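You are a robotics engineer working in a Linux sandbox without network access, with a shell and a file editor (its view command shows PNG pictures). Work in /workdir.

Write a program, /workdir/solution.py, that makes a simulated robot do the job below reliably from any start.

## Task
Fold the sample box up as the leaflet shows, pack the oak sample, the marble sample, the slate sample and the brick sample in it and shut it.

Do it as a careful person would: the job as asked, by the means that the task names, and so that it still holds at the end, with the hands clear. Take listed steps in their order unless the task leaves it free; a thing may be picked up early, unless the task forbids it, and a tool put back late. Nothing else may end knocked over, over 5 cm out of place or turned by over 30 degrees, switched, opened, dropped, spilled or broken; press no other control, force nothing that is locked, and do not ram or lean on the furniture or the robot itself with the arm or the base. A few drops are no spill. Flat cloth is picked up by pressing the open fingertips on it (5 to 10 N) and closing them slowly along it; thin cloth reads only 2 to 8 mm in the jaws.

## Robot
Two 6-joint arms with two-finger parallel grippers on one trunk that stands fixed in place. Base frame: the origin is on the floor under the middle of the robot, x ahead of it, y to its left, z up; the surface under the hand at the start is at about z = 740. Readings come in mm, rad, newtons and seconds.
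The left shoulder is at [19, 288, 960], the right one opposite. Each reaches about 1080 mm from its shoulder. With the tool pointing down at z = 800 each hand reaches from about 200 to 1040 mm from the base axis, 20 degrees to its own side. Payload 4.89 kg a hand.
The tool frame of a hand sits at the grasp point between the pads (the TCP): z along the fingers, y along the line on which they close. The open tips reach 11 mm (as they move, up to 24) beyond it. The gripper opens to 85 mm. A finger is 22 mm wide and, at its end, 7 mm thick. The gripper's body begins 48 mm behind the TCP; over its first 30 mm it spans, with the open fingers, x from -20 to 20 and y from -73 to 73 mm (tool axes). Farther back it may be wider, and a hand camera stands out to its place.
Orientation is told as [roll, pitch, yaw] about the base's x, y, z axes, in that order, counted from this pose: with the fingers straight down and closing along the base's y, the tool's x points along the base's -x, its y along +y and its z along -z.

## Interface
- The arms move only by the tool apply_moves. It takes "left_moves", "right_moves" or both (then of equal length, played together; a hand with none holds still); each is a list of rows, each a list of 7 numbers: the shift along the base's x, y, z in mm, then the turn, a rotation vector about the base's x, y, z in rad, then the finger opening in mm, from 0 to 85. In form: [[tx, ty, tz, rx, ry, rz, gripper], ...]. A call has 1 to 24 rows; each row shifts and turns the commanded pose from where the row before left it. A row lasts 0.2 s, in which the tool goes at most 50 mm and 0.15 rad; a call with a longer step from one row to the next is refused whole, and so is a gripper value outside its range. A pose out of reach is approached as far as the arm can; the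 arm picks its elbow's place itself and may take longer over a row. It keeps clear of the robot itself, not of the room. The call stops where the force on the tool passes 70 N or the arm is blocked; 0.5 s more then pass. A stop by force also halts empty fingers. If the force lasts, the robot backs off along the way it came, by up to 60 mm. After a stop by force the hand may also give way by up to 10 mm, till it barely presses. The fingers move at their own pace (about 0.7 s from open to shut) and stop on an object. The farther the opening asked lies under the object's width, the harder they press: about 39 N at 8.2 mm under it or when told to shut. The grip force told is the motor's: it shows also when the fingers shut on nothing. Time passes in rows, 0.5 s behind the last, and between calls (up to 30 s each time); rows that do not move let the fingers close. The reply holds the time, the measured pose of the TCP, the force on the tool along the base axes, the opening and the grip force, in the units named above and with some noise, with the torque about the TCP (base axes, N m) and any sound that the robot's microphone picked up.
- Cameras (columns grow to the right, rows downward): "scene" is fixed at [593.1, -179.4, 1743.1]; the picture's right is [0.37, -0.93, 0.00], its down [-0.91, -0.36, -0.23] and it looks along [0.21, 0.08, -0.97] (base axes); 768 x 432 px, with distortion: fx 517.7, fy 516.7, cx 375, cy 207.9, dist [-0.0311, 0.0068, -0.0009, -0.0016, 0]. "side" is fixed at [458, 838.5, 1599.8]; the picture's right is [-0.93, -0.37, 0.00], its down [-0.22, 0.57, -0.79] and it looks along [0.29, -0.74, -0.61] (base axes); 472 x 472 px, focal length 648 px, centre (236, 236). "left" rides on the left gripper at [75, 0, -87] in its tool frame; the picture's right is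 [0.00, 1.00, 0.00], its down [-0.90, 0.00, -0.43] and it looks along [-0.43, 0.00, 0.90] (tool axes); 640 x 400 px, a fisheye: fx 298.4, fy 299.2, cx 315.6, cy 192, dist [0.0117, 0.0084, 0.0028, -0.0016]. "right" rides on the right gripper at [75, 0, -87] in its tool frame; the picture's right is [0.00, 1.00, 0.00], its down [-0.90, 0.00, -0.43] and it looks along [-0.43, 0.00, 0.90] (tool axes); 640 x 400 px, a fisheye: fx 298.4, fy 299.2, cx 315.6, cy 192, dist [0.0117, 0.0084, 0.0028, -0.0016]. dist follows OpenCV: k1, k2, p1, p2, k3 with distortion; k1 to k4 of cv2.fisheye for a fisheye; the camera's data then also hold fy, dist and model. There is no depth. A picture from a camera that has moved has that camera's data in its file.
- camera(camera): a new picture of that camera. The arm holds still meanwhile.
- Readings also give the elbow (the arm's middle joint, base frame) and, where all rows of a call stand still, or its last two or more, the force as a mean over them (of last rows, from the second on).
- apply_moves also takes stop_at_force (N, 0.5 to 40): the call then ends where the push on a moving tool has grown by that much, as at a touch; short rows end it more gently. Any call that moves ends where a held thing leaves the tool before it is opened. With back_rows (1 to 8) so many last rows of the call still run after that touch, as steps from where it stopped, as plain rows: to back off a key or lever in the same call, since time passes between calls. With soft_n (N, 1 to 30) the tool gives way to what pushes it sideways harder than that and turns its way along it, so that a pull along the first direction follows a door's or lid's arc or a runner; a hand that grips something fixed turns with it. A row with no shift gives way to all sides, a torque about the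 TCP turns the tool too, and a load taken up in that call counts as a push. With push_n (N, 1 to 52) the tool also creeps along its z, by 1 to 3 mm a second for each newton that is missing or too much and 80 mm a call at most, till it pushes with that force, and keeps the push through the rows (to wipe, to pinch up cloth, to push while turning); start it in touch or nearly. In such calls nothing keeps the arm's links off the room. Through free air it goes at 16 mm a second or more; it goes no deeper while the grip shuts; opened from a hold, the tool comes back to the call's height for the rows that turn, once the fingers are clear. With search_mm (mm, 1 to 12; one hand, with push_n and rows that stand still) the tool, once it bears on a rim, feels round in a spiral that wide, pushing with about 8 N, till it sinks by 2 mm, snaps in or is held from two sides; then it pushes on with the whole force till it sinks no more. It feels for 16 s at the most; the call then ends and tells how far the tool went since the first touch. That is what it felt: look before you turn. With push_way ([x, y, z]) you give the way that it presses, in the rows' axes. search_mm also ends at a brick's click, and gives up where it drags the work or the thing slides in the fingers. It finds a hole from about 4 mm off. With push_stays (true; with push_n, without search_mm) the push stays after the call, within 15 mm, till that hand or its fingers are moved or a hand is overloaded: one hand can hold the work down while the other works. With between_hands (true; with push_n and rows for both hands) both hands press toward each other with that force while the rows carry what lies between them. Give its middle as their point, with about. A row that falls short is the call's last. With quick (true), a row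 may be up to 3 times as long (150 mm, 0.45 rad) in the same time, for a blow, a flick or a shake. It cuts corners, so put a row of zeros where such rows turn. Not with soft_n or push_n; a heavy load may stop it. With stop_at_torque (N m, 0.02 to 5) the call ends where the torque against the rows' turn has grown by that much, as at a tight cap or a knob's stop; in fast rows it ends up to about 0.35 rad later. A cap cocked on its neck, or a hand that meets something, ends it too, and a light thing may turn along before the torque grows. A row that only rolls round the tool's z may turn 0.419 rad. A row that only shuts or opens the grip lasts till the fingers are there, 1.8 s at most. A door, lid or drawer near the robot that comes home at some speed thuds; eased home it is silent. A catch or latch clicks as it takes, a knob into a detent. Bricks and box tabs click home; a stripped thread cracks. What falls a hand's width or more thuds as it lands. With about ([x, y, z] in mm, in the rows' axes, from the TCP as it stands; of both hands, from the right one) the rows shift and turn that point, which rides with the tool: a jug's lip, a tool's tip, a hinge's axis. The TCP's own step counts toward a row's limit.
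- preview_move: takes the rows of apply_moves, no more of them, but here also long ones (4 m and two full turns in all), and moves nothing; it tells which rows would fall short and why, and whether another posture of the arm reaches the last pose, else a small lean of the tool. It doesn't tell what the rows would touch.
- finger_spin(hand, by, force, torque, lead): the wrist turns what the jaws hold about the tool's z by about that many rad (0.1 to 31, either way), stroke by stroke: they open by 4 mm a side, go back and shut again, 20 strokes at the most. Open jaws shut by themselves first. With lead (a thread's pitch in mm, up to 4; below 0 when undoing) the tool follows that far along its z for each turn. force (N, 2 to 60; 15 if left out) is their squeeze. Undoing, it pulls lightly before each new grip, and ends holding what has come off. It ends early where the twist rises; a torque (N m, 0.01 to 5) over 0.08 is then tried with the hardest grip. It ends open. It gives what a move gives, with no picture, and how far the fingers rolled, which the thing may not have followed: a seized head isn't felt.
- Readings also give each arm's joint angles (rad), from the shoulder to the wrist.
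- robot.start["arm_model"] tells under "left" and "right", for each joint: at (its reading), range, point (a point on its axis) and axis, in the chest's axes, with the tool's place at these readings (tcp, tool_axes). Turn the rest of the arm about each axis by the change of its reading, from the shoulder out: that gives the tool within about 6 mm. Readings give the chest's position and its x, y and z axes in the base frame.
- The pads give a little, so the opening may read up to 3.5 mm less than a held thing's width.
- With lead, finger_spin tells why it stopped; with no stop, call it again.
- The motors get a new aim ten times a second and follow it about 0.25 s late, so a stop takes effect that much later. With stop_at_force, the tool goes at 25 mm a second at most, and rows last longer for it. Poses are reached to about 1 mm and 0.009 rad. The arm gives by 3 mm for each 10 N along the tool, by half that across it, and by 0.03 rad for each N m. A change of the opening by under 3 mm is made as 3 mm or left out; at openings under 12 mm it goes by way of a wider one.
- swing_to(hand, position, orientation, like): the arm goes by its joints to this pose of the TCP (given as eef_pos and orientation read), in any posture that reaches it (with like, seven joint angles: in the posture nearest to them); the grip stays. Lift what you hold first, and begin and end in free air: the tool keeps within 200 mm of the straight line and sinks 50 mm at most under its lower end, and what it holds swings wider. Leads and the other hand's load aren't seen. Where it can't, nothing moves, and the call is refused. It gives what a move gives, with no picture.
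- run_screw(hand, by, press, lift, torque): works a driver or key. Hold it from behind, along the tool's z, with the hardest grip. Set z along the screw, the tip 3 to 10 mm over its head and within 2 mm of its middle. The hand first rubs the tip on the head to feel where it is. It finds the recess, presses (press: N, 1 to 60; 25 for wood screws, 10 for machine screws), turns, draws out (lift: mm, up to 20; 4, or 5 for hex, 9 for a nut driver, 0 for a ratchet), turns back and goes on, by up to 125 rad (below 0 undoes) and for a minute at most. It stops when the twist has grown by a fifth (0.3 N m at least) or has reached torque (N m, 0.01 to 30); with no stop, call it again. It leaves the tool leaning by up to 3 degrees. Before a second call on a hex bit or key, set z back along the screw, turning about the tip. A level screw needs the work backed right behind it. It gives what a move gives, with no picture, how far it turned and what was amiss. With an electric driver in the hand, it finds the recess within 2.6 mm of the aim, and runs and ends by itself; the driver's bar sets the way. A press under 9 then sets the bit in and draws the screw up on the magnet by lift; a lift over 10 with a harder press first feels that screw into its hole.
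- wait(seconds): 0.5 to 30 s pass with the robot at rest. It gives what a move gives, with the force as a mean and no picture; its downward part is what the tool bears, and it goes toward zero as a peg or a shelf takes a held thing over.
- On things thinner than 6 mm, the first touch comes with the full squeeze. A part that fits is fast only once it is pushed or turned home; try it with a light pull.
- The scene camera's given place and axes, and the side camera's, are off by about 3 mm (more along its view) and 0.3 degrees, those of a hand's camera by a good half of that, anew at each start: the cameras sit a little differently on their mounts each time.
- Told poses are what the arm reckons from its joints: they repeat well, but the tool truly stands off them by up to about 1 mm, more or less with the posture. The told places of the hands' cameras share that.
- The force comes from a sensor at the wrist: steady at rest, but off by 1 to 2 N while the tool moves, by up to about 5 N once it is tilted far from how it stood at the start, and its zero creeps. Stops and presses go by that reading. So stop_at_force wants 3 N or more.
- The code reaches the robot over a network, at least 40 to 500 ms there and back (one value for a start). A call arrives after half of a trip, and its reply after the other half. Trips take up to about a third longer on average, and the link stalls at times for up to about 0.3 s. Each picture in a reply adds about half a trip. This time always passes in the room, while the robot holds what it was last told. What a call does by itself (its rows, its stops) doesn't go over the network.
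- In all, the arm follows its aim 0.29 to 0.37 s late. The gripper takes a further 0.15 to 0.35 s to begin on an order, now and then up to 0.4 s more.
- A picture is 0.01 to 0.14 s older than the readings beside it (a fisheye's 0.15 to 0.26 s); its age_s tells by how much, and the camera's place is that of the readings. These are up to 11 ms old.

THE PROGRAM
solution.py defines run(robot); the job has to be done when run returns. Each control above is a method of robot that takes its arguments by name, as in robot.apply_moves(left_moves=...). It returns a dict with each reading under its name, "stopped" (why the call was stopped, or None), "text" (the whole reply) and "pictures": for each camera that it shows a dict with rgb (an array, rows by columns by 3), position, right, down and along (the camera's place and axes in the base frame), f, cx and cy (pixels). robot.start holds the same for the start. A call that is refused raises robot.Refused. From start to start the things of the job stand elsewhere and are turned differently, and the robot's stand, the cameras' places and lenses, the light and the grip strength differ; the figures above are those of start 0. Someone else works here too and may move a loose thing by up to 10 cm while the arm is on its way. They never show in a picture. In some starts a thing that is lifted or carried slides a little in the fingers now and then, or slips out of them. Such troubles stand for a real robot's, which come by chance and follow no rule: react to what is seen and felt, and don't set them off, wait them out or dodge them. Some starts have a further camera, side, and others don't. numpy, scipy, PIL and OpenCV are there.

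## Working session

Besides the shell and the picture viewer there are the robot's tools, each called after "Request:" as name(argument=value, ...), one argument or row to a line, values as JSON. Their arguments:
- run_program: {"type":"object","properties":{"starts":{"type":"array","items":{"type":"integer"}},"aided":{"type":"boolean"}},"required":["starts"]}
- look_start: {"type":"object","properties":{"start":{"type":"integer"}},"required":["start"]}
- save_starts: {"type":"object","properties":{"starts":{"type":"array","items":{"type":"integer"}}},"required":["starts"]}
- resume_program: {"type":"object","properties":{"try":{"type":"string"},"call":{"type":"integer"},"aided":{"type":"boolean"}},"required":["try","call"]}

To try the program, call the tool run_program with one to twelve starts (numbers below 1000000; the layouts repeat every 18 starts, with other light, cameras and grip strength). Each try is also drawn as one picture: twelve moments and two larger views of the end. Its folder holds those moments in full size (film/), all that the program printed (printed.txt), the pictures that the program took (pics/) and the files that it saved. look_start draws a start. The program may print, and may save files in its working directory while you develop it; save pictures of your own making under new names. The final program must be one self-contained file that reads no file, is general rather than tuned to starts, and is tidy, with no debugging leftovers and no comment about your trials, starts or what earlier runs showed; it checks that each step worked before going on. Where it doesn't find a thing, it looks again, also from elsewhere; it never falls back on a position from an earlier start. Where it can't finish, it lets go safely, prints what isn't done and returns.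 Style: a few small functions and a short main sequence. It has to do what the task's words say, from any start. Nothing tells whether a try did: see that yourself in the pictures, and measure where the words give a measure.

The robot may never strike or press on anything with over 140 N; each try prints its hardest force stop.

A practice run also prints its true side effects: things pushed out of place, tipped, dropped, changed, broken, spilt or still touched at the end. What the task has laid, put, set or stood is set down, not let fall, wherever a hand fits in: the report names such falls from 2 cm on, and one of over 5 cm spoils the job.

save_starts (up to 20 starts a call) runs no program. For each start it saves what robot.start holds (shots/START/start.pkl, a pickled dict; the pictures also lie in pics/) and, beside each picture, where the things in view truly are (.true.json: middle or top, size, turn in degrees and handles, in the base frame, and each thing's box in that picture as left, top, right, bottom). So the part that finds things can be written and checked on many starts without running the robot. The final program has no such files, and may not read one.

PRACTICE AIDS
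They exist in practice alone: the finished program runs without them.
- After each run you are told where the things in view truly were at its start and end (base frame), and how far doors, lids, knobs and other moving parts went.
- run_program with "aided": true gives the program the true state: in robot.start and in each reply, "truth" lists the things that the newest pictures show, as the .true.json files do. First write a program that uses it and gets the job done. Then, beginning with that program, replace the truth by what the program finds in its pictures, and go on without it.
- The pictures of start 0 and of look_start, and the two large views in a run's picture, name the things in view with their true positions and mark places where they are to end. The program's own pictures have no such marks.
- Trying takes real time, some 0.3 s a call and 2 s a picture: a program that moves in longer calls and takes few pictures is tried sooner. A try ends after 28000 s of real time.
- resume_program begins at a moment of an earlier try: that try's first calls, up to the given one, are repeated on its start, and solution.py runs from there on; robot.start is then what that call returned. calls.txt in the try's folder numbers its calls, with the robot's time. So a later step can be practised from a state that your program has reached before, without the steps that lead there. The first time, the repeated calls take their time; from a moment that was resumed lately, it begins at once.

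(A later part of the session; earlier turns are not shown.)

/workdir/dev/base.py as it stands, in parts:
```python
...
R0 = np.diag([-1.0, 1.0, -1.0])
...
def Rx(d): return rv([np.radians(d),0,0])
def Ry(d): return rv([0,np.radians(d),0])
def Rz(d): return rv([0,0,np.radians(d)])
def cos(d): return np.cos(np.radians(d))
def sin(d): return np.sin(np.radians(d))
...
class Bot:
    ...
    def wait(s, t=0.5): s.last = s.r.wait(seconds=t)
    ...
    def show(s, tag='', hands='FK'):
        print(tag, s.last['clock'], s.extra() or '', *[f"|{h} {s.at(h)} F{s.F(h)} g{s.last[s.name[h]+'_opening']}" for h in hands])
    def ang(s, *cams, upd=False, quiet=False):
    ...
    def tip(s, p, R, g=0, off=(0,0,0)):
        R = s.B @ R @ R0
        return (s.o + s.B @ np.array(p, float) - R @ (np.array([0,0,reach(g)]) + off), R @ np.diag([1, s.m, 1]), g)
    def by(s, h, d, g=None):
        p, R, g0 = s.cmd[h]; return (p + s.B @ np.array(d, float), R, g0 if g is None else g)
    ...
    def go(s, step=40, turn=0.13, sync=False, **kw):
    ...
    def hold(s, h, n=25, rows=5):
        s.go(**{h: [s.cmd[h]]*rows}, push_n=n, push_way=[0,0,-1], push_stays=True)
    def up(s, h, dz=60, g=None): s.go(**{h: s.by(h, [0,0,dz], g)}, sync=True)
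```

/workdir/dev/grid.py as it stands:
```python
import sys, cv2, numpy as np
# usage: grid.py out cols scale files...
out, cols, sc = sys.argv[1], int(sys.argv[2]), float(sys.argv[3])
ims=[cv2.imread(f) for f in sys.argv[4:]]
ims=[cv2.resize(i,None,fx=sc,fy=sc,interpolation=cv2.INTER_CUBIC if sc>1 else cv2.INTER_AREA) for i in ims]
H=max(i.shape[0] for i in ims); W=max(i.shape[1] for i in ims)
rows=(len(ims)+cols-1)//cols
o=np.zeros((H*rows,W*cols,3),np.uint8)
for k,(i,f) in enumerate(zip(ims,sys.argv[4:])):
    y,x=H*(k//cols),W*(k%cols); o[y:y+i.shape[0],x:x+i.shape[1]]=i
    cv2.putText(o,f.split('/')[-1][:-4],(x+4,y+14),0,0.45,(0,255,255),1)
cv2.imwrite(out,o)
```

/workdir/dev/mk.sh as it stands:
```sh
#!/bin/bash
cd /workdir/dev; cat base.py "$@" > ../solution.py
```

View /workdir/runs/015_start0/film.png

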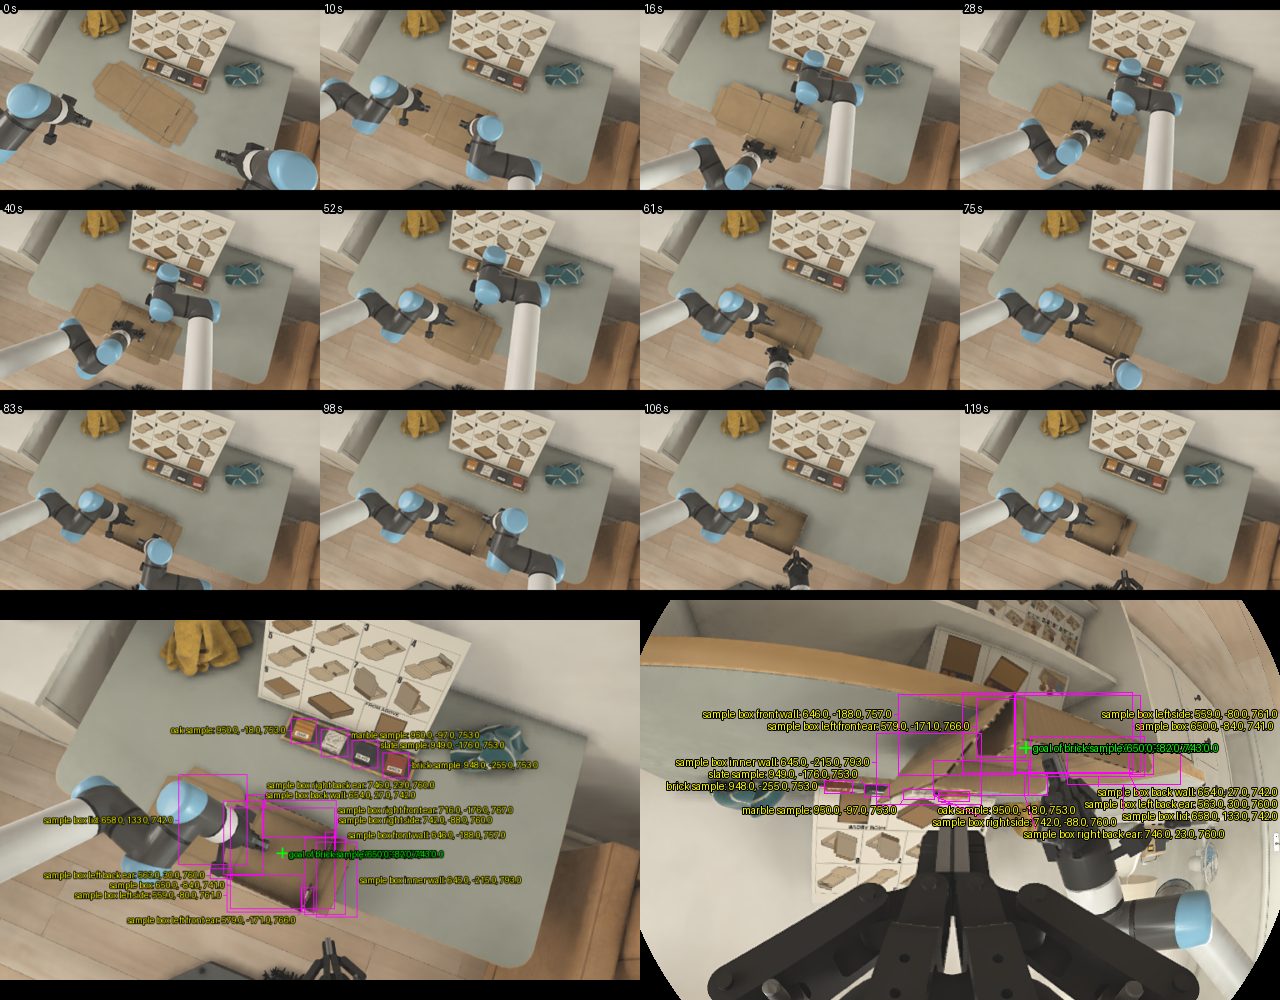

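```bash
cd /workdir; cat >> dev/s2.py <<'EOF'
def roll(b, g=32):
    R = Rx(0)
    C = lambda y, z, R=R: b.tip([0, y, z], R, g, (0, g/2 + 7, 0))
    lift = [C(-91.5 - 84*cos(a) - 7, 84*sin(a) - 14) for a in (35,45,55,65,75,85,90)]
    over = [C(-91.5 + 33*sin(a) - 1.35*cos(a) - 6*cos(a)**3, 40.55 + 33*cos(a) + 1.35*sin(a)) for a in range(15,91,15)]
    b.go(F=[(lift[0][0] + [0,0,80], *lift[0][1:]), lift[0]], sync=True)
    b.go(F=lift[1:]); b.show('wall'); b.ang('F')
    b.go(F=over); b.show('over'); b.ang('F')
    b.go(F=C(-58.5, 28), step=4); b.show('28'); b.ang('F')
    b.go(F=C(-58.5, 10), step=4); b.show('10'); b.ang('F')
    for gg in (24, 16):
        b.go(F=[b.tip([0,-94.5,8], R, gg, (0,-gg/2,0))]*3); b.show(gg); b.ang('F')
    b.go(F=[b.tip([0,-88,8], R, 4)]*4); b.show('pinch'); b.ang('F')
EOF
cat > dev/e9.py <<'EOF'
def run(robot):
    b = Bot(robot); b.ang('F', upd=True)
    roll(b)
EOF
dev/mk.sh s2.py e9.py
```

```text
(no output)
```

Request:
resume_program(
  try="015_start0",
  call=51,
  aided=true,
)

```text
start 0: the program ran to its end; ended at 138 s after 16 calls; force stops 0; side effects: sample box is still touched; sample box front is still touched; sample box inner is still touched; picture: runs/016_start0/film.png
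truly, at the start (base frame, mm): sample box middle [753.0, -121.0, 741.0], turned -12.0 degrees; oak sample middle [950.0, -18.0, 753.0], turned -87.0 degrees; sample box inside top [753.0, -119.0, 743.0], turned -12.0 degrees; marble sample middle [950.0, -97.0, 753.0], turned -94.0 degrees; slate sample middle [949.0, -176.0, 753.0], turned -92.0 degrees; brick sample middle [948.0, -255.0, 753.0], turned -85.0 degrees; sample box left lid wing middle [705.0, 115.0, 741.0], turned to 0.0 degrees (shut 90.0, open 0.0); sample box left back ear middle [673.0, 9.0, 741.0], turned to 0.0 degrees (shut 90.0, open 0.0); sample box lid middle [799.0, 92.0, 741.0], turned to 0.0 degrees (shut 90.0, open 0.0); sample box left side middle [649.0, -99.0, 741.0], turned to 0.0 degrees (shut 90.0, open 0.0); sample box back wall middle [776.0, -12.0, 741.0], turned to -0.0 degrees (shut 90.0, open 0.0); sample box lid flap middle [820.0, 191.0, 741.0], turned to 0.0 degrees (shut 90.0, open 0.0); sample box inner wall middle [720.0, -274.0, 741.0], turned to 0.0 degrees (shut 90.0, open 0.0); sample box wall top middle [725.0, -252.0, 741.0], turned to 0.0 degrees (shut 90.0, open 0.0); sample box front wall middle [730.0, -230.0, 741.0], turned to -0.0 degrees (shut 90.0, open 0.0); sample box left front ear middle [626.0, -208.0, 741.0], turned to 0.0 degrees (shut 90.0, open 0.0)
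truly, at the end (base frame, mm): sample box middle [650.0, -84.0, 741.0], turned -2.0 degrees; oak sample middle [950.0, -18.0, 753.0], turned -87.0 degrees; sample box inside top [650.0, -82.0, 743.0], turned -2.0 degrees; marble sample middle [950.0, -97.0, 753.0], turned -94.0 degrees; slate sample middle [949.0, -176.0, 753.0], turned -92.0 degrees; brick sample middle [948.0, -255.0, 753.0], turned -85.0 degrees; sample box wall top middle [646.0, -177.0, 782.0], turned to 61.4 degrees (shut 90.0, open 0.0); sample box inner wall middle [647.0, -156.0, 789.0], turned to 21.3 degrees (shut 90.0, open 0.0); sample box front wall middle [646.0, -178.0, 761.0], turned to 83.1 degrees (shut 90.0, open 0.0); sample box back wall middle [654.0, 27.0, 742.0], turned to 0.0 degrees (shut 90.0, open 0.0); sample box right front ear middle [714.0, -171.0, 766.0], turned to 98.4 degrees (shut 90.0, open 0.0); sample box left front ear middle [580.0, -168.0, 765.0], turned to 93.6 degrees (shut 90.0, open 0.0); sample box right side middle [740.0, -87.0, 761.0], turned to 77.8 degrees (shut 90.0, open 0.0); sample box right back ear middle [745.0, 23.0, 760.0], turned to 0.0 degrees (shut 90.0, open 0.0); sample box left side middle [560.0, -80.0, 761.0], turned to 79.5 degrees (shut 90.0, open 0.0); sample box left back ear middle [564.0, 30.0, 760.0], turned to -1.2 degrees (shut 90.0, open 0.0)
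truly, parts that move: sample box left lid wing turns from 90 (shut) to 0 (open) degrees: 0 at the start, 0 to 0.1 on the way, 0.1 at the end; sample box left back ear turns from 90 (shut) to 0 (open) degrees: 0 at the start, -2.8 to 0 on the way, -1.2 at the end; sample box lid turns from 90 (shut) to 0 (open) degrees: 0 at the start, -0.1 to 0 on the way, -0.1 at the end; sample box left side turns from 90 (shut) to 0 (open) degrees: 0 at the start, 0 to 135.6 on the way, 79.5 at the end; sample box back wall turns from 90 (shut) to 0 (open) degrees: -0 at the start, -0 to 0.1 on the way, 0 at the end; sample box lid flap turns from 90 (shut) to 0 (open) degrees: 0 at the start, 0 to 0 on the way, 0 at the end; sample box inner wall turns from 90 (shut) to 0 (open) degrees: 0 at the start, 0 to 21.3 on the way, 21.3 at the end; sample box wall top turns from 90 (shut) to 0 (open) degrees: 0 at the start, 0 to 61.4 on the way, 61.4 at the end
    [650.0, -84.0, 741.0] -2.0 0 fwall 52, Lbear -1, Lfear 85, Lside 78, Rfear 87, Rside 72
wall 124.4  |F [  -0.1 -120.8   69.8] F[-0.  -1.7 -0.3] g31.5 |K [ 0.7 44.2  3.1] F[ 0.8 -0.4 23.7] g0.0
    [650.0, -84.0, 741.0] -2.0 0 fwall 88, inner wall 3, Lbear -1, Lfear 89, Lside 78, Rfear 89, Rside 72, wall top 4
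over 126.8  |F [  0.7 -79.   47.7] F[-2.1  1.2 13.8] g32.7 |K [ 0.7 44.3  3.1] F[ 1.4 -0.9 23.3] g0.0
    [650.0, -84.0, 741.0] -2.0 0 fwall 97, inner wall 13, Lbear -1, Lfear 125, Lside 75, Rfear 124, Rside 76, wall top 57
28 129.7  |F [  1.2 -80.3  31.7] F[0.3 0.  8.8] g34.5 |K [ 0.7 44.2  3.1] F[ 0.1 -0.2 26.1] g0.0
    [650.0, -84.0, 741.0] -2.0 0 fwall 91, inner wall 13, Lbear -1, Lfear 104, Lside 79, Rfear 108, Rside 77, wall top 56
10 131.8  |F [  1.4 -80.5  16.6] F[-1.5 -1.9 14.5] g38.4 |K [ 0.7 44.2  3.1] F[ 0.8 -0.1 25.3] g0.0
    [650.0, -84.0, 741.0] -2.0 0 fwall 92, inner wall 18, Lbear -1, Lfear 104, Lside 79, Rfear 108, Rside 78, wall top 55
24 133.7  |F [  1.5 -82.3  15.4] F[-3.  -3.2 17.2] g37.5 |K [ 0.7 44.2  3.1] F[ 1.2 -0.1 25.1] g0.0
    [650.0, -84.0, 741.0] -2.0 0 fwall 89, inner wall 19, Lbear -1, Lfear 101, Lside 79, Rfear 105, Rside 78, wall top 58
16 135.5  |F [  1.3 -83.8  15.3] F[-3.   0.5 16.2] g37.5 |K [ 0.7 44.2  3.1] F[ 1.2 -0.3 25.4] g0.0
    [650.0, -84.0, 741.0] -2.0 0 fwall 86, inner wall 20, Lbear -1, Lfear 97, Lside 80, Rfear 102, Rside 78, wall top 60
pinch 137.5  |F [  1.3 -86.   15.2] F[-2.4  0.5 16.3] g37.5 |K [ 0.7 44.2  3.1] F[ 1.  -0.2 25.3] g0.0
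    [650.0, -84.0, 741.0] -2.0 0 fwall 83, inner wall 21, Lbear -1, Lfear 94, Lside 80, Rfear 98, Rside 78, wall top 61
```

```bash
cd /workdir; ls runs/016_start0/pics/*.png; cat runs/016_start0/calls.txt | tail -17; python dev/grid.py v/a.png 2 1 $(ls runs/016_start0/pics/*right.png | tail -7 | sed -n '1p;2p;3p;7p')
```

```text
runs/016_start0/pics/070_right.png
runs/016_start0/pics/074_right.png
runs/016_start0/pics/076_right.png
runs/016_start0/pics/079_right.png
runs/016_start0/pics/081_right.png
runs/016_start0/pics/083_right.png
runs/016_start0/pics/085_right.png
runs/016_start0/pics/088_right.png
51 118.9 s apply_moves
52 119.2 s camera
53 122.3 s apply_moves
54 124.4 s apply_moves
55 124.7 s camera
56 126.8 s apply_moves
57 127.0 s camera
58 129.7 s apply_moves
59 129.9 s camera
60 131.8 s apply_moves
61 132.1 s camera
62 133.7 s apply_moves
63 133.9 s camera
64 135.5 s apply_moves
65 135.7 s camera
66 137.5 s apply_moves
67 137.7 s camera
```

View /workdir/v/a.png

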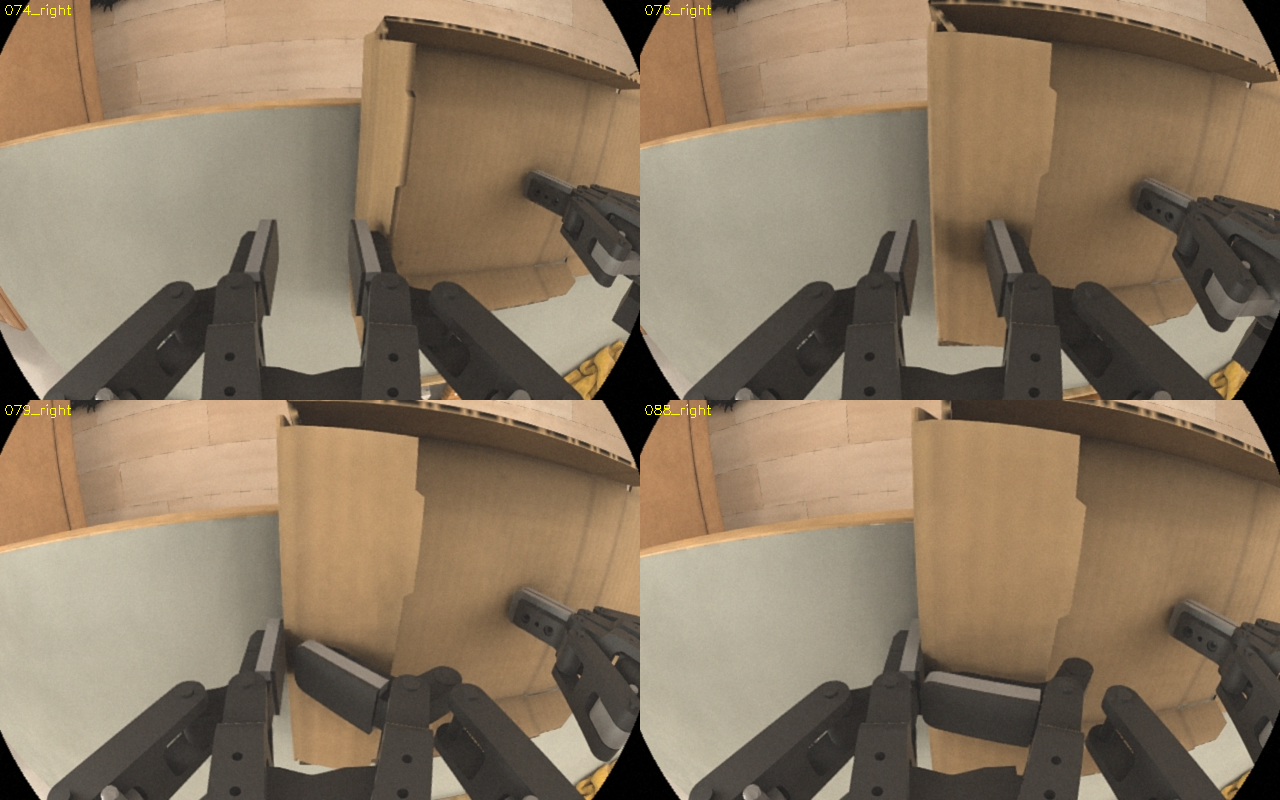

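```bash
cd /workdir; cat > dev/s3.py <<'EOF'
LEAN = {'F': 1, 'K': -1}
def holder(b, h, x, y, z): return b.tip([x,y,z], Rx(LEAN[h]*25), 0, (0, -7*LEAN[h], 0))
def hold_at(b, h, x, y, n=25, z=2.7):
    b.go(**{h: [holder(b,h,x,y,70), holder(b,h,x,y,z+8)]}, sync=True)
    b.go(**{h: holder(b,h,x,y,z-1)}, step=3)
    b.hold(h, n)
def arc(r, a, t=1.35):
    """(outward, up) of a point on the outer face of a panel folded by a, from its hinge"""
    return r*cos(a) + t*sin(a), 1.35 + r*sin(a) - t*cos(a)
def far_side(b, edge=600):
    piv = edge - b.o[0]
    K = lambda x, z: holder(b, 'K', x, 50, z)
    RF = Ry(27) @ Rz(90)
    F = lambda x, z, g=56: b.tip([x, -5, z], RF, g, (0,-g/2,0))
    b.go(K=[K(-101,60), K(-101,6)], F=[F(140,80), F(140,4.5)], sync=True); b.show('ready')
    L = piv + 90
    b.go(K=K(-101, 2.7 - L*sin(8.5)), step=4); b.ang('F')
    b.go(F=F(113,4.5), step=10); b.show('under')
    b.go(K=[K(-101,6)], step=4); b.ang('F')
    b.go(K=[K(-101,45), K(5,45), K(5,14)])
    b.go(K=K(5,2), step=2); b.show('down')
    b.hold('K', 30); b.ang('F', upd=True)
    P = lambda a, g=24: F(86.5 + arc(30,a)[0], arc(30,a)[1], g)
    b.go(F=[P(a, 56) for a in (20,30,40,50,60)] + [P(a, 40) for a in range(70,111,10)]); b.wait(2); b.show('110'); b.ang('F')
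    b.go(F=[P(a, 40) for a in (90,70,50)] + [F(125,25,40), F(125,80,40)]); b.ang('F', upd=True)
def side_pose(b, sx, a, r=30, y=-40):
    R = Rx(15) @ Ry(sx*np.interp(a, [110,150], [25,12])); o, u = arc(r, a)
    return b.tip([sx*(86.5 + o), y, u], R, 0, (sx*11, -7, 0))
def side(b, sx, a0, peak=162):
    p = side_pose(b, sx, a0); out = p[0] + b.B @ [sx*26,0,-3*(a0<0)]
    b.go(F=[(np.array([*out[:2], 850]), p[1], 0), (out, p[1], 0), p], sync=True)
    b.go(F=[side_pose(b, sx, a) for a in np.linspace(a0,peak,19)[1:]]); b.wait(8); b.show('over'); b.ang('F')
    b.go(F=[side_pose(b, sx, a) for a in range(140,60,-15)]); b.up('F', 50); b.ang('F', upd=True)
def ear(b, h, sx, peak=155, t=3):
    sy = -LEAN[h]; R = Rx(LEAN[h]*10)
    def P(a, z=14):
        d = np.array([-sx*sin(a), sy*cos(a)]); n = np.array([sx*cos(a), sy*sin(a)])
        gap = 1.35 + 11*abs(n[0]) + 10*abs(n[1])
        return b.tip([*(np.array([sx*87, sy*88]) + 36*d + gap*n), z], R)
    b.go(**{h: [P(-45,70), P(-45)]}, sync=True)
    b.go(**{h: [P(a) for a in np.linspace(-45,peak,18)[1:]]}); b.wait(t)
    b.go(**{h: [P(a) for a in np.linspace(peak,60,6)[1:]] + [P(60,70)]}); b.ang(h)
def wall_pose(b, h, a, r=27, x=-70):
    sy = -LEAN[h]; R = Rz(-sy*30) @ Ry(-55); o, u = arc(r, a)
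    return b.tip([x, sy*(91.5 + o), u], R, 0, (-11*max(0,cos(a)), -sy*7, 0))
def end_wall(b, h, t=8):
    p0 = wall_pose(b, h, -40); far = (p0[0] + b.B @ [-50,0,0], p0[1], 0)
    b.go(**{h: [(far[0] + [0,0,100], far[1], 0), far, p0]}, sync=True)
    b.go(**{h: [wall_pose(b, h, a) for a in np.linspace(-30, 88, 14)]}); b.wait(t); b.show('up', h); b.ang(h)
    b.go(**{h: [wall_pose(b, h, a) for a in (70,50,30)] + [far]}); b.go(**{h: b.by(h,[0,-LEAN[h]*40,130])}); b.ang(h, upd=True)
EOF
cat > dev/e9.py <<'EOF'
def run(robot):
    b = Bot(robot); b.ang(upd=True)
    far_side(b); side(b, 1, 28); side(b, -1, -34); ear(b, 'F', -1); ear(b, 'F', 1); end_wall(b, 'F', 3)
EOF
dev/mk.sh s3.py e9.py
```

```text
(no output)
```

Request:
resume_program(
  try="013_start0",
  call=5,
  aided=true,
)

```text
start 0: the program ran to its end; ended at 118 s after 47 calls; force stops 0; side effects: sample box is still touched; picture: runs/017_start0/film.png
truly, at the start (base frame, mm): sample box middle [753.0, -121.0, 741.0], turned -12.0 degrees; oak sample middle [950.0, -18.0, 753.0], turned -87.0 degrees; sample box inside top [753.0, -119.0, 743.0], turned -12.0 degrees; marble sample middle [950.0, -97.0, 753.0], turned -94.0 degrees; slate sample middle [949.0, -176.0, 753.0], turned -92.0 degrees; brick sample middle [948.0, -255.0, 753.0], turned -85.0 degrees; sample box left lid wing middle [705.0, 115.0, 741.0], turned to 0.0 degrees (shut 90.0, open 0.0); sample box left back ear middle [673.0, 9.0, 741.0], turned to 0.0 degrees (shut 90.0, open 0.0); sample box lid middle [799.0, 92.0, 741.0], turned to 0.0 degrees (shut 90.0, open 0.0); sample box left side middle [649.0, -99.0, 741.0], turned to 0.0 degrees (shut 90.0, open 0.0); sample box back wall middle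 [776.0, -12.0, 741.0], turned to -0.0 degrees (shut 90.0, open 0.0); sample box lid flap middle [820.0, 191.0, 741.0], turned to 0.0 degrees (shut 90.0, open 0.0); sample box inner wall middle [720.0, -274.0, 741.0], turned to 0.0 degrees (shut 90.0, open 0.0); sample box wall top middle [725.0, -252.0, 741.0], turned to 0.0 degrees (shut 90.0, open 0.0); sample box front wall middle [730.0, -230.0, 741.0], turned to -0.0 degrees (shut 90.0, open 0.0); sample box left front ear middle [626.0, -208.0, 741.0], turned to 0.0 degrees (shut 90.0, open 0.0)
truly, at the end (base frame, mm): sample box middle [653.0, -81.0, 741.0], turned -1.0 degrees; oak sample middle [950.0, -18.0, 753.0], turned -87.0 degrees; sample box inside top [653.0, -79.0, 743.0], turned -1.0 degrees; marble sample middle [950.0, -97.0, 753.0], turned -94.0 degrees; slate sample middle [949.0, -176.0, 753.0], turned -92.0 degrees; brick sample middle [948.0, -255.0, 753.0], turned -85.0 degrees; sample box back wall middle [654.0, 30.0, 741.0], turned to 0.0 degrees (shut 90.0, open 0.0); sample box right side middle [742.0, -82.0, 761.0], turned to 82.9 degrees (shut 90.0, open 0.0); sample box right back ear middle [748.0, 28.0, 760.0], turned to -12.5 degrees (shut 90.0, open 0.0); sample box left side middle [565.0, -80.0, 761.0], turned to 84.6 degrees (shut 90.0, open 0.0); sample box left back ear middle [559.0, 29.0, 760.0], turned to -19.1 degrees (shut 90.0, open 0.0); sample box left front ear middle [588.0, -170.0, 763.0], turned to 87.0 degrees (shut 90.0, open 0.0); sample box right front ear middle [717.0, -172.0, 764.0], turned to 85.7 degrees (shut 90.0, open 0.0); sample box front wall middle [652.0, -185.0, 757.0], turned to 50.2 degrees (shut 90.0, open 0.0); sample box inner wall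 middle [652.0, -214.0, 791.0], turned to -0.0 degrees (shut 90.0, open 0.0); sample box lid middle [655.0, 136.0, 741.0], turned to -0.0 degrees (shut 90.0, open 0.0)
truly, parts that move: sample box left lid wing turns from 90 (shut) to 0 (open) degrees: 0 at the start, 0 to 0.1 on the way, 0.1 at the end; sample box left back ear turns from 90 (shut) to 0 (open) degrees: 0 at the start, -40.2 to 0 on the way, -19.1 at the end; sample box lid turns from 90 (shut) to 0 (open) degrees: 0 at the start, 0 to 0 on the way, -0 at the end; sample box left side turns from 90 (shut) to 0 (open) degrees: 0 at the start, 0 to 149.2 on the way, 84.6 at the end; sample box back wall turns from 90 (shut) to 0 (open) degrees: -0 at the start, -0 to -0 on the way, 0 at the end; sample box lid flap turns from 90 (shut) to 0 (open) degrees: 0 at the start, 0 to 0 on the way, 0 at the end; sample box inner wall turns from 90 (shut) to 0 (open) degrees: 0 at the start, 0 to 0 on the way, -0 at the end; sample box wall top turns from 90 (shut) to 0 (open) degrees: 0 at the start, 0 to 0 on the way, -0 at the end
    [653.0, -82.0, 742.0] -1.0 0 
ready 14.5  |F [114.7  -5.3  18. ] F[-2.6 -0.5 -0.2] g56.4 |K [-100.    43.7    8.8] F[ 0.4 -0.1 -0.7] g0.0
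    [652.0, -82.0, 748.0] -1.0 7 
under 17.9  |F [88.3 -4.9 17.3] F[-1.2 -1.1 -1. ] g56.4 |K [-100.5   44.1    0.1] F[ 1.1  0.1 -0.3] g0.0
    [652.0, -82.0, 748.0] -1.0 7 
down 23.7  |F [88.1 -5.2 16.3] F[-0.7 -1.2 -3.6] g56.4 |K [ 5.8 43.4  8.7] F[-1.5 -0.4  7. ] g0.0
    [650.0, -82.0, 741.0] -1.0 0 Rside 22
110 31.5  |F [61.8 -5.  41.9] F[2.9 0.2 0.6] g40.5 |K [ 9.4 43.6  3. ] F[-2.5 -0.5 28.9] g0.0
    [650.0, -82.0, 741.0] -2.0 0 Rside 102
    [650.0, -82.0, 741.0] -2.0 0 Rside 56
over 52.2  |F [ 71.7 -32.5  17.3] F[ 2.9  0.1 10.1] g0.0 |K [ 9.  43.6  3. ] F[-1.8 -0.6 28.7] g0.0
    [650.0, -82.0, 741.0] -2.0 0 Rbear -28, Rfear -28, Rside 146
    [650.0, -82.0, 741.0] -2.0 0 Rbear -12, Rfear -12, Rside 86
over 72.4  |F [-66.8 -31.5  15.8] F[-7.4  0.5  9.4] g0.0 |K [11.7 44.3  3. ] F[ 3.7  0.1 29.1] g0.0
    [653.0, -81.0, 741.0] -1.0 0 Lbear -40, Lfear -40, Lside 149, Rbear -12, Rside 86
    [653.0, -81.0, 741.0] -1.0 0 Lbear -19, Lfear -19, Lside 88, Rbear -12, Rfear -12, Rside 86
    [653.0, -82.0, 741.0] -1.0 0 Lbear -19, Lfear 87, Lside 85, Rbear -12, Rside 86
    [653.0, -82.0, 741.0] -1.0 0 Lbear -19, Lfear 87, Lside 85, Rbear -12, Rfear 86, Rside 83
up 113.0  |F [ -66.4 -101.6   28.4] F[-2.7 -6.4 -2.7] g0.0
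    [653.0, -81.0, 741.0] -1.0 0 fwall 91, Lbear -19, Lfear 99, Lside 85, Rbear -12, Rfear 96, Rside 83
    [653.0, -81.0, 741.0] -1.0 0 fwall 50, Lbear -19, Lfear 87, Lside 85, Rbear -12, Rfear 86, Rside 83
```

```bash
cd /workdir; cat >> dev/s3.py <<'EOF'
TIP = np.array([(x, y, 0) for x in (-11, 11) for y in (-7, 7)] + [(x, y, -4) for x in (-7, 7) for y in (-13, 13)])
def touch(b, p, n, R):
    """shut fingers, turned by R, against the card face with mid-plane point p and normal n"""
    n = np.array(n, float); gap = 1.35 + np.max(TIP @ (R @ R0).T @ -n)
    return b.tip(np.array(p) + gap*n, R)
def front_touch(b, hinge, r, a, R, x=0):
    return touch(b, [x, hinge[0] - r*cos(a), hinge[1] + r*sin(a)], [0, -sin(a), -cos(a)], R)
H0, H1, H2 = (-91.5, 1.35), (-91.5, 40.55), (-84.8, 40.55)
def crease(b):
    R = Rx(20)
    lift = [front_touch(b, H0, 70, a, R) for a in (28,40,50,60,70,80,88)]
    b.go(F=[(lift[0][0] + [0,0,80], *lift[0][1:]), lift[0]], sync=True)
    b.go(F=lift[1:]); b.show('wall', 'F'); b.ang('F')
    for A in (135, 180):
        b.go(F=[front_touch(b, H1, 31 + (a-90)/15, a, R) for a in (A-30, A-15, A)]); b.show(A, 'F'); b.ang('F')
    for A in (200, 220):
        b.go(F=[front_touch(b, H2, 30, a, Rx(20 - (a-180)/3)) for a in (A-10, A)]); b.show(A, 'F'); b.ang('F')
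    b.wait(5); b.show('held', 'F')
    b.go(F=[front_touch(b, H2, 30, 190, R)] + [front_touch(b, H1, 35, a, R) for a in (160,130,100)] + [b.tip([0,-130,110], R)]); b.ang('F', upd=True)
EOF
cat > dev/e9.py <<'EOF'
def run(robot):
    b = Bot(robot); b.ang('F', upd=True)
    crease(b)
EOF
dev/mk.sh s3.py e9.py; tail -2 runs/017_start0/calls.txt
```

```text
51 117.0 s apply_moves
52 117.2 s camera
```

Request:
resume_program(
  try="017_start0",
  call=51,
  aided=true,
)

```text
start 0: the program ran to its end; ended at 138 s after 15 calls; force stops 0; side effects: sample box is still touched; picture: runs/018_start0/film.png
truly, at the start (base frame, mm): sample box middle [753.0, -121.0, 741.0], turned -12.0 degrees; oak sample middle [950.0, -18.0, 753.0], turned -87.0 degrees; sample box inside top [753.0, -119.0, 743.0], turned -12.0 degrees; marble sample middle [950.0, -97.0, 753.0], turned -94.0 degrees; slate sample middle [949.0, -176.0, 753.0], turned -92.0 degrees; brick sample middle [948.0, -255.0, 753.0], turned -85.0 degrees; sample box left lid wing middle [705.0, 115.0, 741.0], turned to 0.0 degrees (shut 90.0, open 0.0); sample box left back ear middle [673.0, 9.0, 741.0], turned to 0.0 degrees (shut 90.0, open 0.0); sample box lid middle [799.0, 92.0, 741.0], turned to 0.0 degrees (shut 90.0, open 0.0); sample box left side middle [649.0, -99.0, 741.0], turned to 0.0 degrees (shut 90.0, open 0.0); sample box back wall middle [776.0, -12.0, 741.0], turned to -0.0 degrees (shut 90.0, open 0.0); sample box lid flap middle [820.0, 191.0, 741.0], turned to 0.0 degrees (shut 90.0, open 0.0); sample box inner wall middle [720.0, -274.0, 741.0], turned to 0.0 degrees (shut 90.0, open 0.0); sample box wall top middle [725.0, -252.0, 741.0], turned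 to 0.0 degrees (shut 90.0, open 0.0); sample box front wall middle [730.0, -230.0, 741.0], turned to -0.0 degrees (shut 90.0, open 0.0); sample box left front ear middle [626.0, -208.0, 741.0], turned to 0.0 degrees (shut 90.0, open 0.0)
truly, at the end (base frame, mm): sample box middle [653.0, -81.0, 741.0], turned -1.0 degrees; oak sample middle [950.0, -18.0, 753.0], turned -87.0 degrees; sample box inside top [653.0, -79.0, 743.0], turned -1.0 degrees; marble sample middle [950.0, -97.0, 753.0], turned -94.0 degrees; slate sample middle [949.0, -176.0, 753.0], turned -92.0 degrees; brick sample middle [948.0, -255.0, 753.0], turned -85.0 degrees; sample box back wall middle [654.0, 30.0, 741.0], turned to 0.0 degrees (shut 90.0, open 0.0); sample box inner wall middle [652.0, -188.0, 797.0], turned to 28.2 degrees (shut 90.0, open 0.0); sample box right side middle [741.0, -82.0, 761.0], turned to 85.8 degrees (shut 90.0, open 0.0); sample box wall top middle [652.0, -196.0, 776.0], turned to 35.8 degrees (shut 90.0, open 0.0); sample box right back ear middle [747.0, 28.0, 760.0], turned to -12.5 degrees (shut 90.0, open 0.0); sample box left side middle [566.0, -80.0, 761.0], turned to 87.7 degrees (shut 90.0, open 0.0); sample box left back ear middle [560.0, 29.0, 761.0], turned to -19.1 degrees (shut 90.0, open 0.0); sample box front wall middle [652.0, -185.0, 757.0], turned to 52.8 degrees (shut 90.0, open 0.0); sample box left front ear middle [589.0, -170.0, 762.0], turned to 87.0 degrees (shut 90.0, open 0.0); sample box right front ear middle [716.0, -172.0, 763.0], turned to 85.7 degrees (shut 90.0, open 0.0)
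truly, parts that move: sample box left lid wing turns from 90 (shut) to 0 (open) degrees: 0 at the start, 0 to 0.1 on the way, 0.1 at the end; sample box left back ear turns from 90 (shut) to 0 (open) degrees: 0 at the start, -40.2 to 0 on the way, -19.1 at the end; sample box lid turns from 90 (shut) to 0 (open) degrees: 0 at the start, 0 to 0 on the way, -0 at the end; sample box left side turns from 90 (shut) to 0 (open) degrees: 0 at the start, 0 to 149.2 on the way, 87.7 at the end; sample box back wall turns from 90 (shut) to 0 (open) degrees: -0 at the start, -0 to -0 on the way, 0 at the end; sample box lid flap turns from 90 (shut) to 0 (open) degrees: 0 at the start, 0 to 0 on the way, 0 at the end; sample box inner wall turns from 90 (shut) to 0 (open) degrees: 0 at the start, 0 to 54.7 on the way, 28.2 at the end; sample box wall top turns from 90 (shut) to 0 (open) degrees: 0 at the start, 0 to 66.2 on the way, 35.8 at the end
    [653.0, -81.0, 741.0] -1.0 0 fwall 50, Lbear -19, Lfear 87, Lside 85, Rbear -12, Rfear 86, Rside 83
wall 122.6  |F [   0.2 -106.1   71.1] F[-1.8 -1.7 -0.7] g0.0
    [653.0, -81.0, 741.0] -1.0 0 fwall 84, inner wall 2, Lbear -19, Lfear 88, Lside 85, Rbear -12, Rfear 88, Rside 83, wall top 3
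135 124.4  |F [  0.3 -72.   68.5] F[-1.8 -5.2  1.3] g0.0
    [653.0, -81.0, 741.0] -1.0 0 fwall 92, inner wall 13, Lbear -19, Lfear 113, Lside 84, Rbear -12, Rfear 106, Rside 82, wall top 26
180 126.2  |F [  0.5 -56.2  48. ] F[-2.5 -5.7  7.3] g0.0
    [653.0, -81.0, 741.0] -1.0 0 fwall 92, inner wall 14, Lbear -19, Lfear 114, Lside 84, Rbear -12, Rfear 107, Rside 83, wall top 66
200 127.8  |F [  0.6 -55.6  42.1] F[-4.6 -3.7 14.3] g0.0
    [653.0, -81.0, 741.0] -1.0 0 fwall 92, inner wall 32, Lbear -19, Lfear 111, Lside 84, Rbear -12, Rfear 106, Rside 84, wall top 62
220 129.4  |F [  0.7 -56.8  38.6] F[-5.4 -4.4 24.2] g0.0
    [653.0, -81.0, 741.0] -1.0 0 fwall 92, inner wall 48, Lbear -19, Lfear 110, Lside 85, Rbear -12, Rfear 104, Rside 84, wall top 54
held 135.5  |F [  0.6 -56.1  29.5] F[ 0.1 -0.1  4.5] g0.0
    [653.0, -81.0, 741.0] -1.0 0 fwall 53, inner wall 28, Lbear -19, Lfear 87, Lside 88, Rbear -12, Rfear 86, Rside 86, wall top 36
```

```bash
cd /workdir; cat >> dev/s3.py <<'EOF'
def jaw(b, hinge, r, a, lean, g, dy=0, x=0):
    """the inner finger's pad edge on the outer face of the inner wall, which points at a"""
    y = hinge[0] - r*cos(a) - 1.35*sin(a); z = hinge[1] + r*sin(a) - 1.35*cos(a)
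    return b.tip([x, y + dy, z], Rx(lean), g, (0, g/2, 0))
def roll(b, dy=-2):
    R = Rx(30); g = 42
    Q = lambda y, z: b.tip([0, y, z], R, g, (0, g/2, 0))
    b.go(F=[Q(-135,120), Q(-135,56), Q(-110,58)], sync=True)
    b.go(F=[Q(-90,62), Q(-72,62)]); b.show('wall', 'F'); b.ang('F')
    b.go(F=[jaw(b, H1, 34, a, 30, g, dy) for a in (150,165,180)]); b.show(180, 'F'); b.ang('F')
    for group in ((15,30), (42,54), (66,78), (90,)):
        way = []
        for p in group:
            lean = np.interp(p, [0,30,60,90], [30,15,5,0]); g = round((8.05 + 27*cos(p) + 1.35*sin(p))/cos(lean))
            way += [jaw(b, H2, 27, 180 + p, lean, g, dy*cos(p))]*2
        b.go(F=way, turn=0.07); b.show(p, 'F'); b.ang('F')
    b.go(F=[b.tip([0,-88,13], Rx(0), 3)]*4); b.show('pinch', 'F'); b.ang('F')
EOF
cat > dev/e9.py <<'EOF'
def run(robot):
    b = Bot(robot); b.ang('F', upd=True)
    roll(b)
EOF
dev/mk.sh s3.py e9.py; tail -2 runs/018_start0/calls.txt
```

```text
65 137.8 s apply_moves
66 138.0 s camera
```

Request:
resume_program(
  try="018_start0",
  call=65,
  aided=true,
)

```text
start 0: the program ran to its end; ended at 154 s after 16 calls; force stops 0; side effects: sample box is still touched; sample box front is still touched; sample box inner is still touched; picture: runs/019_start0/film.png
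truly, at the start (base frame, mm): sample box middle [753.0, -121.0, 741.0], turned -12.0 degrees; oak sample middle [950.0, -18.0, 753.0], turned -87.0 degrees; sample box inside top [753.0, -119.0, 743.0], turned -12.0 degrees; marble sample middle [950.0, -97.0, 753.0], turned -94.0 degrees; slate sample middle [949.0, -176.0, 753.0], turned -92.0 degrees; brick sample middle [948.0, -255.0, 753.0], turned -85.0 degrees; sample box left lid wing middle [705.0, 115.0, 741.0], turned to 0.0 degrees (shut 90.0, open 0.0); sample box left back ear middle [673.0, 9.0, 741.0], turned to 0.0 degrees (shut 90.0, open 0.0); sample box lid middle [799.0, 92.0, 741.0], turned to 0.0 degrees (shut 90.0, open 0.0); sample box left side middle [649.0, -99.0, 741.0], turned to 0.0 degrees (shut 90.0, open 0.0); sample box back wall middle [776.0, -12.0, 741.0], turned to -0.0 degrees (shut 90.0, open 0.0); sample box lid flap middle [820.0, 191.0, 741.0], turned to 0.0 degrees (shut 90.0, open 0.0); sample box inner wall middle [720.0, -274.0, 741.0], turned to 0.0 degrees (shut 90.0, open 0.0); sample box wall top middle [725.0, -252.0, 741.0], turned to 0.0 degrees (shut 90.0, open 0.0); sample box front wall middle [730.0, -230.0, 741.0], turned to -0.0 degrees (shut 90.0, open 0.0); sample box left front ear middle [626.0, -208.0, 741.0], turned to 0.0 degrees (shut 90.0, open 0.0)
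truly, at the end (base frame, mm): sample box middle [653.0, -81.0, 741.0], turned 0.0 degrees; oak sample middle [950.0, -18.0, 753.0], turned -87.0 degrees; sample box inside top [653.0, -80.0, 743.0], turned 0.0 degrees; marble sample middle [950.0, -97.0, 753.0], turned -94.0 degrees; slate sample middle [949.0, -176.0, 753.0], turned -92.0 degrees; brick sample middle [948.0, -255.0, 753.0], turned -85.0 degrees; sample box wall top middle [652.0, -171.0, 781.0], turned to 85.7 degrees (shut 90.0, open 0.0); sample box inner wall middle [652.0, -161.0, 763.0], turned to 77.0 degrees (shut 90.0, open 0.0); sample box front wall middle [652.0, -174.0, 761.0], turned to 88.2 degrees (shut 90.0, open 0.0); sample box back wall middle [654.0, 30.0, 741.0], turned to 0.0 degrees (shut 90.0, open 0.0); sample box left front ear middle [589.0, -169.0, 762.0], turned to 89.4 degrees (shut 90.0, open 0.0); sample box right front ear middle [715.0, -170.0, 762.0], turned to 89.4 degrees (shut 90.0, open 0.0); sample box right side middle [740.0, -82.0, 761.0], turned to 88.5 degrees (shut 90.0, open 0.0); sample box right back ear middle [746.0, 28.0, 761.0], turned to -12.5 degrees (shut 90.0, open 0.0); sample box left side middle [566.0, -81.0, 761.0], turned to 88.5 degrees (shut 90.0, open 0.0); sample box left back ear middle [560.0, 29.0, 761.0], turned to -19.1 degrees (shut 90.0, open 0.0)
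truly, parts that move: sample box left lid wing turns from 90 (shut) to 0 (open) degrees: 0 at the start, 0 to 0 on the way, 0 at the end; sample box left back ear turns from 90 (shut) to 0 (open) degrees: 0 at the start, -19.1 to 0 on the way, -19.1 at the end; sample box lid turns from 90 (shut) to 0 (open) degrees: 0 at the start, 0 to 0 on the way, -0 at the end; sample box left side turns from 90 (shut) to 0 (open) degrees: 0 at the start, 0 to 88.5 on the way, 88.5 at the end; sample box back wall turns from 90 (shut) to 0 (open) degrees: -0 at the start, -0 to -0 on the way, 0 at the end; sample box lid flap turns from 90 (shut) to 0 (open) degrees: 0 at the start, 0 to 0 on the way, 0 at the end; sample box inner wall turns from 90 (shut) to 0 (open) degrees: 0 at the start, 0 to 77 on the way, 77 at the end; sample box wall top turns from 90 (shut) to 0 (open) degrees: 0 at the start, 0 to 87.1 on the way, 85.7 at the end
    [653.0, -81.0, 741.0] -1.0 0 fwall 53, inner wall 28, Lbear -19, Lfear 87, Lside 88, Rbear -12, Rfear 86, Rside 86, wall top 36
wall 141.3  |F [  0.5 -90.6  52.3] F[-2.4 -1.7  0.4] g41.7
    [653.0, -81.0, 741.0] -1.0 0 fwall 77, inner wall 30, Lbear -19, Lfear 88, Lside 88, Rbear -12, Rfear 88, Rside 86, wall top 41
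180 143.1  |F [  0.7 -78.1  32.1] F[-1.5 -0.4  2.9] g42.0
    [653.0, -81.0, 741.0] -1.0 0 fwall 83, inner wall 43, Lbear -19, Lfear 89, Lside 88, Rbear -12, Rfear 88, Rside 86, wall top 58
   !! ['stopped in row 6 (right hand): the held thing left the tool; the commanded pose is now the measured one']
30 145.9 ['stopped in row 6 (right hand): the held thing left the tool; the commanded pose is now the measured one'] |F [  0.3 -78.1  27.2] F[ 0.  -0.3  3.1] g32.4
    [653.0, -81.0, 741.0] -1.0 0 fwall 89, inner wall 49, Lbear -19, Lfear 89, Lside 88, Rbear -12, Rfear 92, Rside 86, wall top 68
54 148.1  |F [  0.3 -81.6  18.9] F[-0.2 -0.1  6.2] g25.2
    [653.0, -81.0, 741.0] -1.0 0 fwall 87, inner wall 58, Lbear -19, Lfear 89, Lside 88, Rbear -12, Rfear 89, Rside 88, wall top 85
78 150.0  |F [  0.5 -85.5  16.7] F[-2.1  2.1  8.9] g17.1
    [653.0, -81.0, 741.0] -1.0 0 fwall 88, inner wall 75, Lbear -19, Lfear 89, Lside 88, Rbear -12, Rfear 89, Rside 88, wall top 87
90 151.6  |F [  0.6 -85.6  16.7] F[-1.5  3.9  9.8] g17.1
    [653.0, -81.0, 741.0] -1.0 0 fwall 88, inner wall 75, Lbear -19, Lfear 89, Lside 88, Rbear -12, Rfear 89, Rside 88, wall top 87
pinch 153.7  |F [  0.6 -85.8  16.9] F[-1.9  2.7 12.6] g16.8
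    [653.0, -81.0, 741.0] 0.0 0 fwall 88, inner wall 77, Lbear -19, Lfear 89, Lside 88, Rbear -12, Rfear 89, Rside 88, wall top 86
```

```bash
cd /workdir; cat > dev/e9.py <<'EOF'
def run(robot):
    b = Bot(robot); b.cmd['F'] = (*b.cmd['F'][:2], 3); b.ang('F', upd=True)
    for dz in (3,2,2):
        b.go(F=[b.by('F',[0,0,dz])]*3); b.show(dz, 'F'); b.ang('F')
    b.go(F=[b.cmd['F']]*8, push_n=20, push_way=[0,0,-1]); b.show('push', 'F'); b.ang('F')
    b.go(F=[b.by('F',[0,0,0],30)]*3); b.up('F', 70); b.ang('F')
EOF
dev/mk.sh s3.py e9.py; tail -2 runs/019_start0/calls.txt
```

```text
80 153.7 s apply_moves
81 153.9 s camera
```

Request:
resume_program(
  try="019_start0",
  call=80,
  aided=true,
)

```text
start 0: the program ran to its end; ended at 168 s after 12 calls; force stops 0; side effects: sample box is still touched; picture: runs/020_start0/film.png
truly, at the start (base frame, mm): sample box middle [753.0, -121.0, 741.0], turned -12.0 degrees; oak sample middle [950.0, -18.0, 753.0], turned -87.0 degrees; sample box inside top [753.0, -119.0, 743.0], turned -12.0 degrees; marble sample middle [950.0, -97.0, 753.0], turned -94.0 degrees; slate sample middle [949.0, -176.0, 753.0], turned -92.0 degrees; brick sample middle [948.0, -255.0, 753.0], turned -85.0 degrees; sample box left lid wing middle [705.0, 115.0, 741.0], turned to 0.0 degrees (shut 90.0, open 0.0); sample box left back ear middle [673.0, 9.0, 741.0], turned to 0.0 degrees (shut 90.0, open 0.0); sample box lid middle [799.0, 92.0, 741.0], turned to 0.0 degrees (shut 90.0, open 0.0); sample box left side middle [649.0, -99.0, 741.0], turned to 0.0 degrees (shut 90.0, open 0.0); sample box back wall middle [776.0, -12.0, 741.0], turned to -0.0 degrees (shut 90.0, open 0.0); sample box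 lid flap middle [820.0, 191.0, 741.0], turned to 0.0 degrees (shut 90.0, open 0.0); sample box inner wall middle [720.0, -274.0, 741.0], turned to 0.0 degrees (shut 90.0, open 0.0); sample box wall top middle [725.0, -252.0, 741.0], turned to 0.0 degrees (shut 90.0, open 0.0); sample box front wall middle [730.0, -230.0, 741.0], turned to -0.0 degrees (shut 90.0, open 0.0); sample box left front ear middle [626.0, -208.0, 741.0], turned to 0.0 degrees (shut 90.0, open 0.0)
truly, at the end (base frame, mm): sample box middle [653.0, -81.0, 741.0], turned 0.0 degrees; oak sample middle [950.0, -18.0, 753.0], turned -87.0 degrees; sample box inside top [653.0, -80.0, 743.0], turned 0.0 degrees; marble sample middle [950.0, -97.0, 753.0], turned -94.0 degrees; slate sample middle [949.0, -176.0, 753.0], turned -92.0 degrees; brick sample middle [948.0, -255.0, 753.0], turned -85.0 degrees; sample box wall top middle [652.0, -170.0, 782.0], turned to 71.5 degrees (shut 90.0, open 0.0); sample box back wall middle [654.0, 30.0, 741.0], turned to 0.0 degrees (shut 90.0, open 0.0); sample box inner wall middle [652.0, -166.0, 763.0], turned to 106.9 degrees (shut 90.0, open 0.0); sample box front wall middle [652.0, -173.0, 761.0], turned to 89.6 degrees (shut 90.0, open 0.0); sample box right side middle [740.0, -82.0, 761.0], turned to 87.9 degrees (shut 90.0, open 0.0); sample box right back ear middle [746.0, 28.0, 761.0], turned to -12.5 degrees (shut 90.0, open 0.0); sample box left front ear middle [589.0, -169.0, 762.0], turned to 89.5 degrees (shut 90.0, open 0.0); sample box left side middle [566.0, -81.0, 761.0], turned to 88.5 degrees (shut 90.0, open 0.0); sample box left back ear middle [560.0, 29.0, 761.0], turned to -19.0 degrees (shut 90.0, open 0.0); sample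 box lid middle [655.0, 136.0, 742.0], turned to -0.0 degrees (shut 90.0, open 0.0)
truly, parts that move: sample box left lid wing turns from 90 (shut) to 0 (open) degrees: 0 at the start, 0 to 0 on the way, 0 at the end; sample box left back ear turns from 90 (shut) to 0 (open) degrees: 0 at the start, -19.1 to 0 on the way, -19 at the end; sample box lid turns from 90 (shut) to 0 (open) degrees: 0 at the start, 0 to 0 on the way, -0 at the end; sample box left side turns from 90 (shut) to 0 (open) degrees: 0 at the start, 0 to 88.5 on the way, 88.5 at the end; sample box back wall turns from 90 (shut) to 0 (open) degrees: -0 at the start, -0 to -0 on the way, 0 at the end; sample box lid flap turns from 90 (shut) to 0 (open) degrees: 0 at the start, 0 to 0 on the way, 0 at the end; sample box inner wall turns from 90 (shut) to 0 (open) degrees: 0 at the start, 0 to 109.3 on the way, 106.9 at the end; sample box wall top turns from 90 (shut) to 0 (open) degrees: 0 at the start, 0 to 87.1 on the way, 71.5 at the end
    [653.0, -81.0, 741.0] 0.0 0 fwall 88, inner wall 77, Lbear -19, Lfear 89, Lside 88, Rbear -12, Rside 88, wall top 86
3 155.5  |F [ -1.  -85.9  16.8] F[0.1 3.9 5. ] g16.5
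    [653.0, -81.0, 741.0] 0.0 0 fwall 88, inner wall 81, Lbear -19, Lfear 89, Lside 88, Rbear -12, Rside 88, wall top 83
2 157.3  |F [ -0.9 -86.6  16.9] F[-1.3  3.2  1.6] g15.3
    [653.0, -81.0, 741.0] 0.0 0 fwall 88, inner wall 88, Lbear -19, Lfear 89, Lside 88, Rbear -12, Rside 88, wall top 79
2 159.7  |F [ -1.3 -88.9  17.6] F[-2.2 -1.7 -1.2] g9.6
    [653.0, -82.0, 741.0] -1.0 0 fwall 90, inner wall 109, Lbear -19, Lfear 90, Lside 88, Rbear -12, Rside 88, wall top 71
push 162.6  |F [ -1.2 -88.9  17.6] F[-7.9 -3.2 19.6] g9.3
    [653.0, -81.0, 741.0] 0.0 0 fwall 90, inner wall 109, Lbear -19, Lfear 90, Lside 88, Rbear -12, Rside 88, wall top 71
    [653.0, -81.0, 741.0] 0.0 0 fwall 90, inner wall 107, Lbear -19, Lfear 90, Lside 88, Rbear -12, Rside 88, wall top 72
```

```bash
cd /workdir; cat > dev/e9.py <<'EOF'
def run(robot):
    b = Bot(robot); b.ang('F', upd=True)
    b.go(F=[b.tip([0,-88,70], Rx(0)), b.tip([0,-88,47], Rx(0))], sync=True); b.ang('F')
    for n in (10, 25, 40):
        b.go(F=[b.cmd['F']]*6, push_n=n, push_way=[0,0,-1]); b.show(n, 'F'); b.ang('F')
    print(b.last['text'][-900:])
    b.up('F', 30); b.ang('F')
    b.go(F=b.tip([30,-30,60], Rz(-90) @ Ry(-10))); b.ang('F')
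EOF
dev/mk.sh s3.py e9.py; tail -2 runs/020_start0/calls.txt
```

```text
91 167.2 s apply_moves
92 167.4 s camera
```

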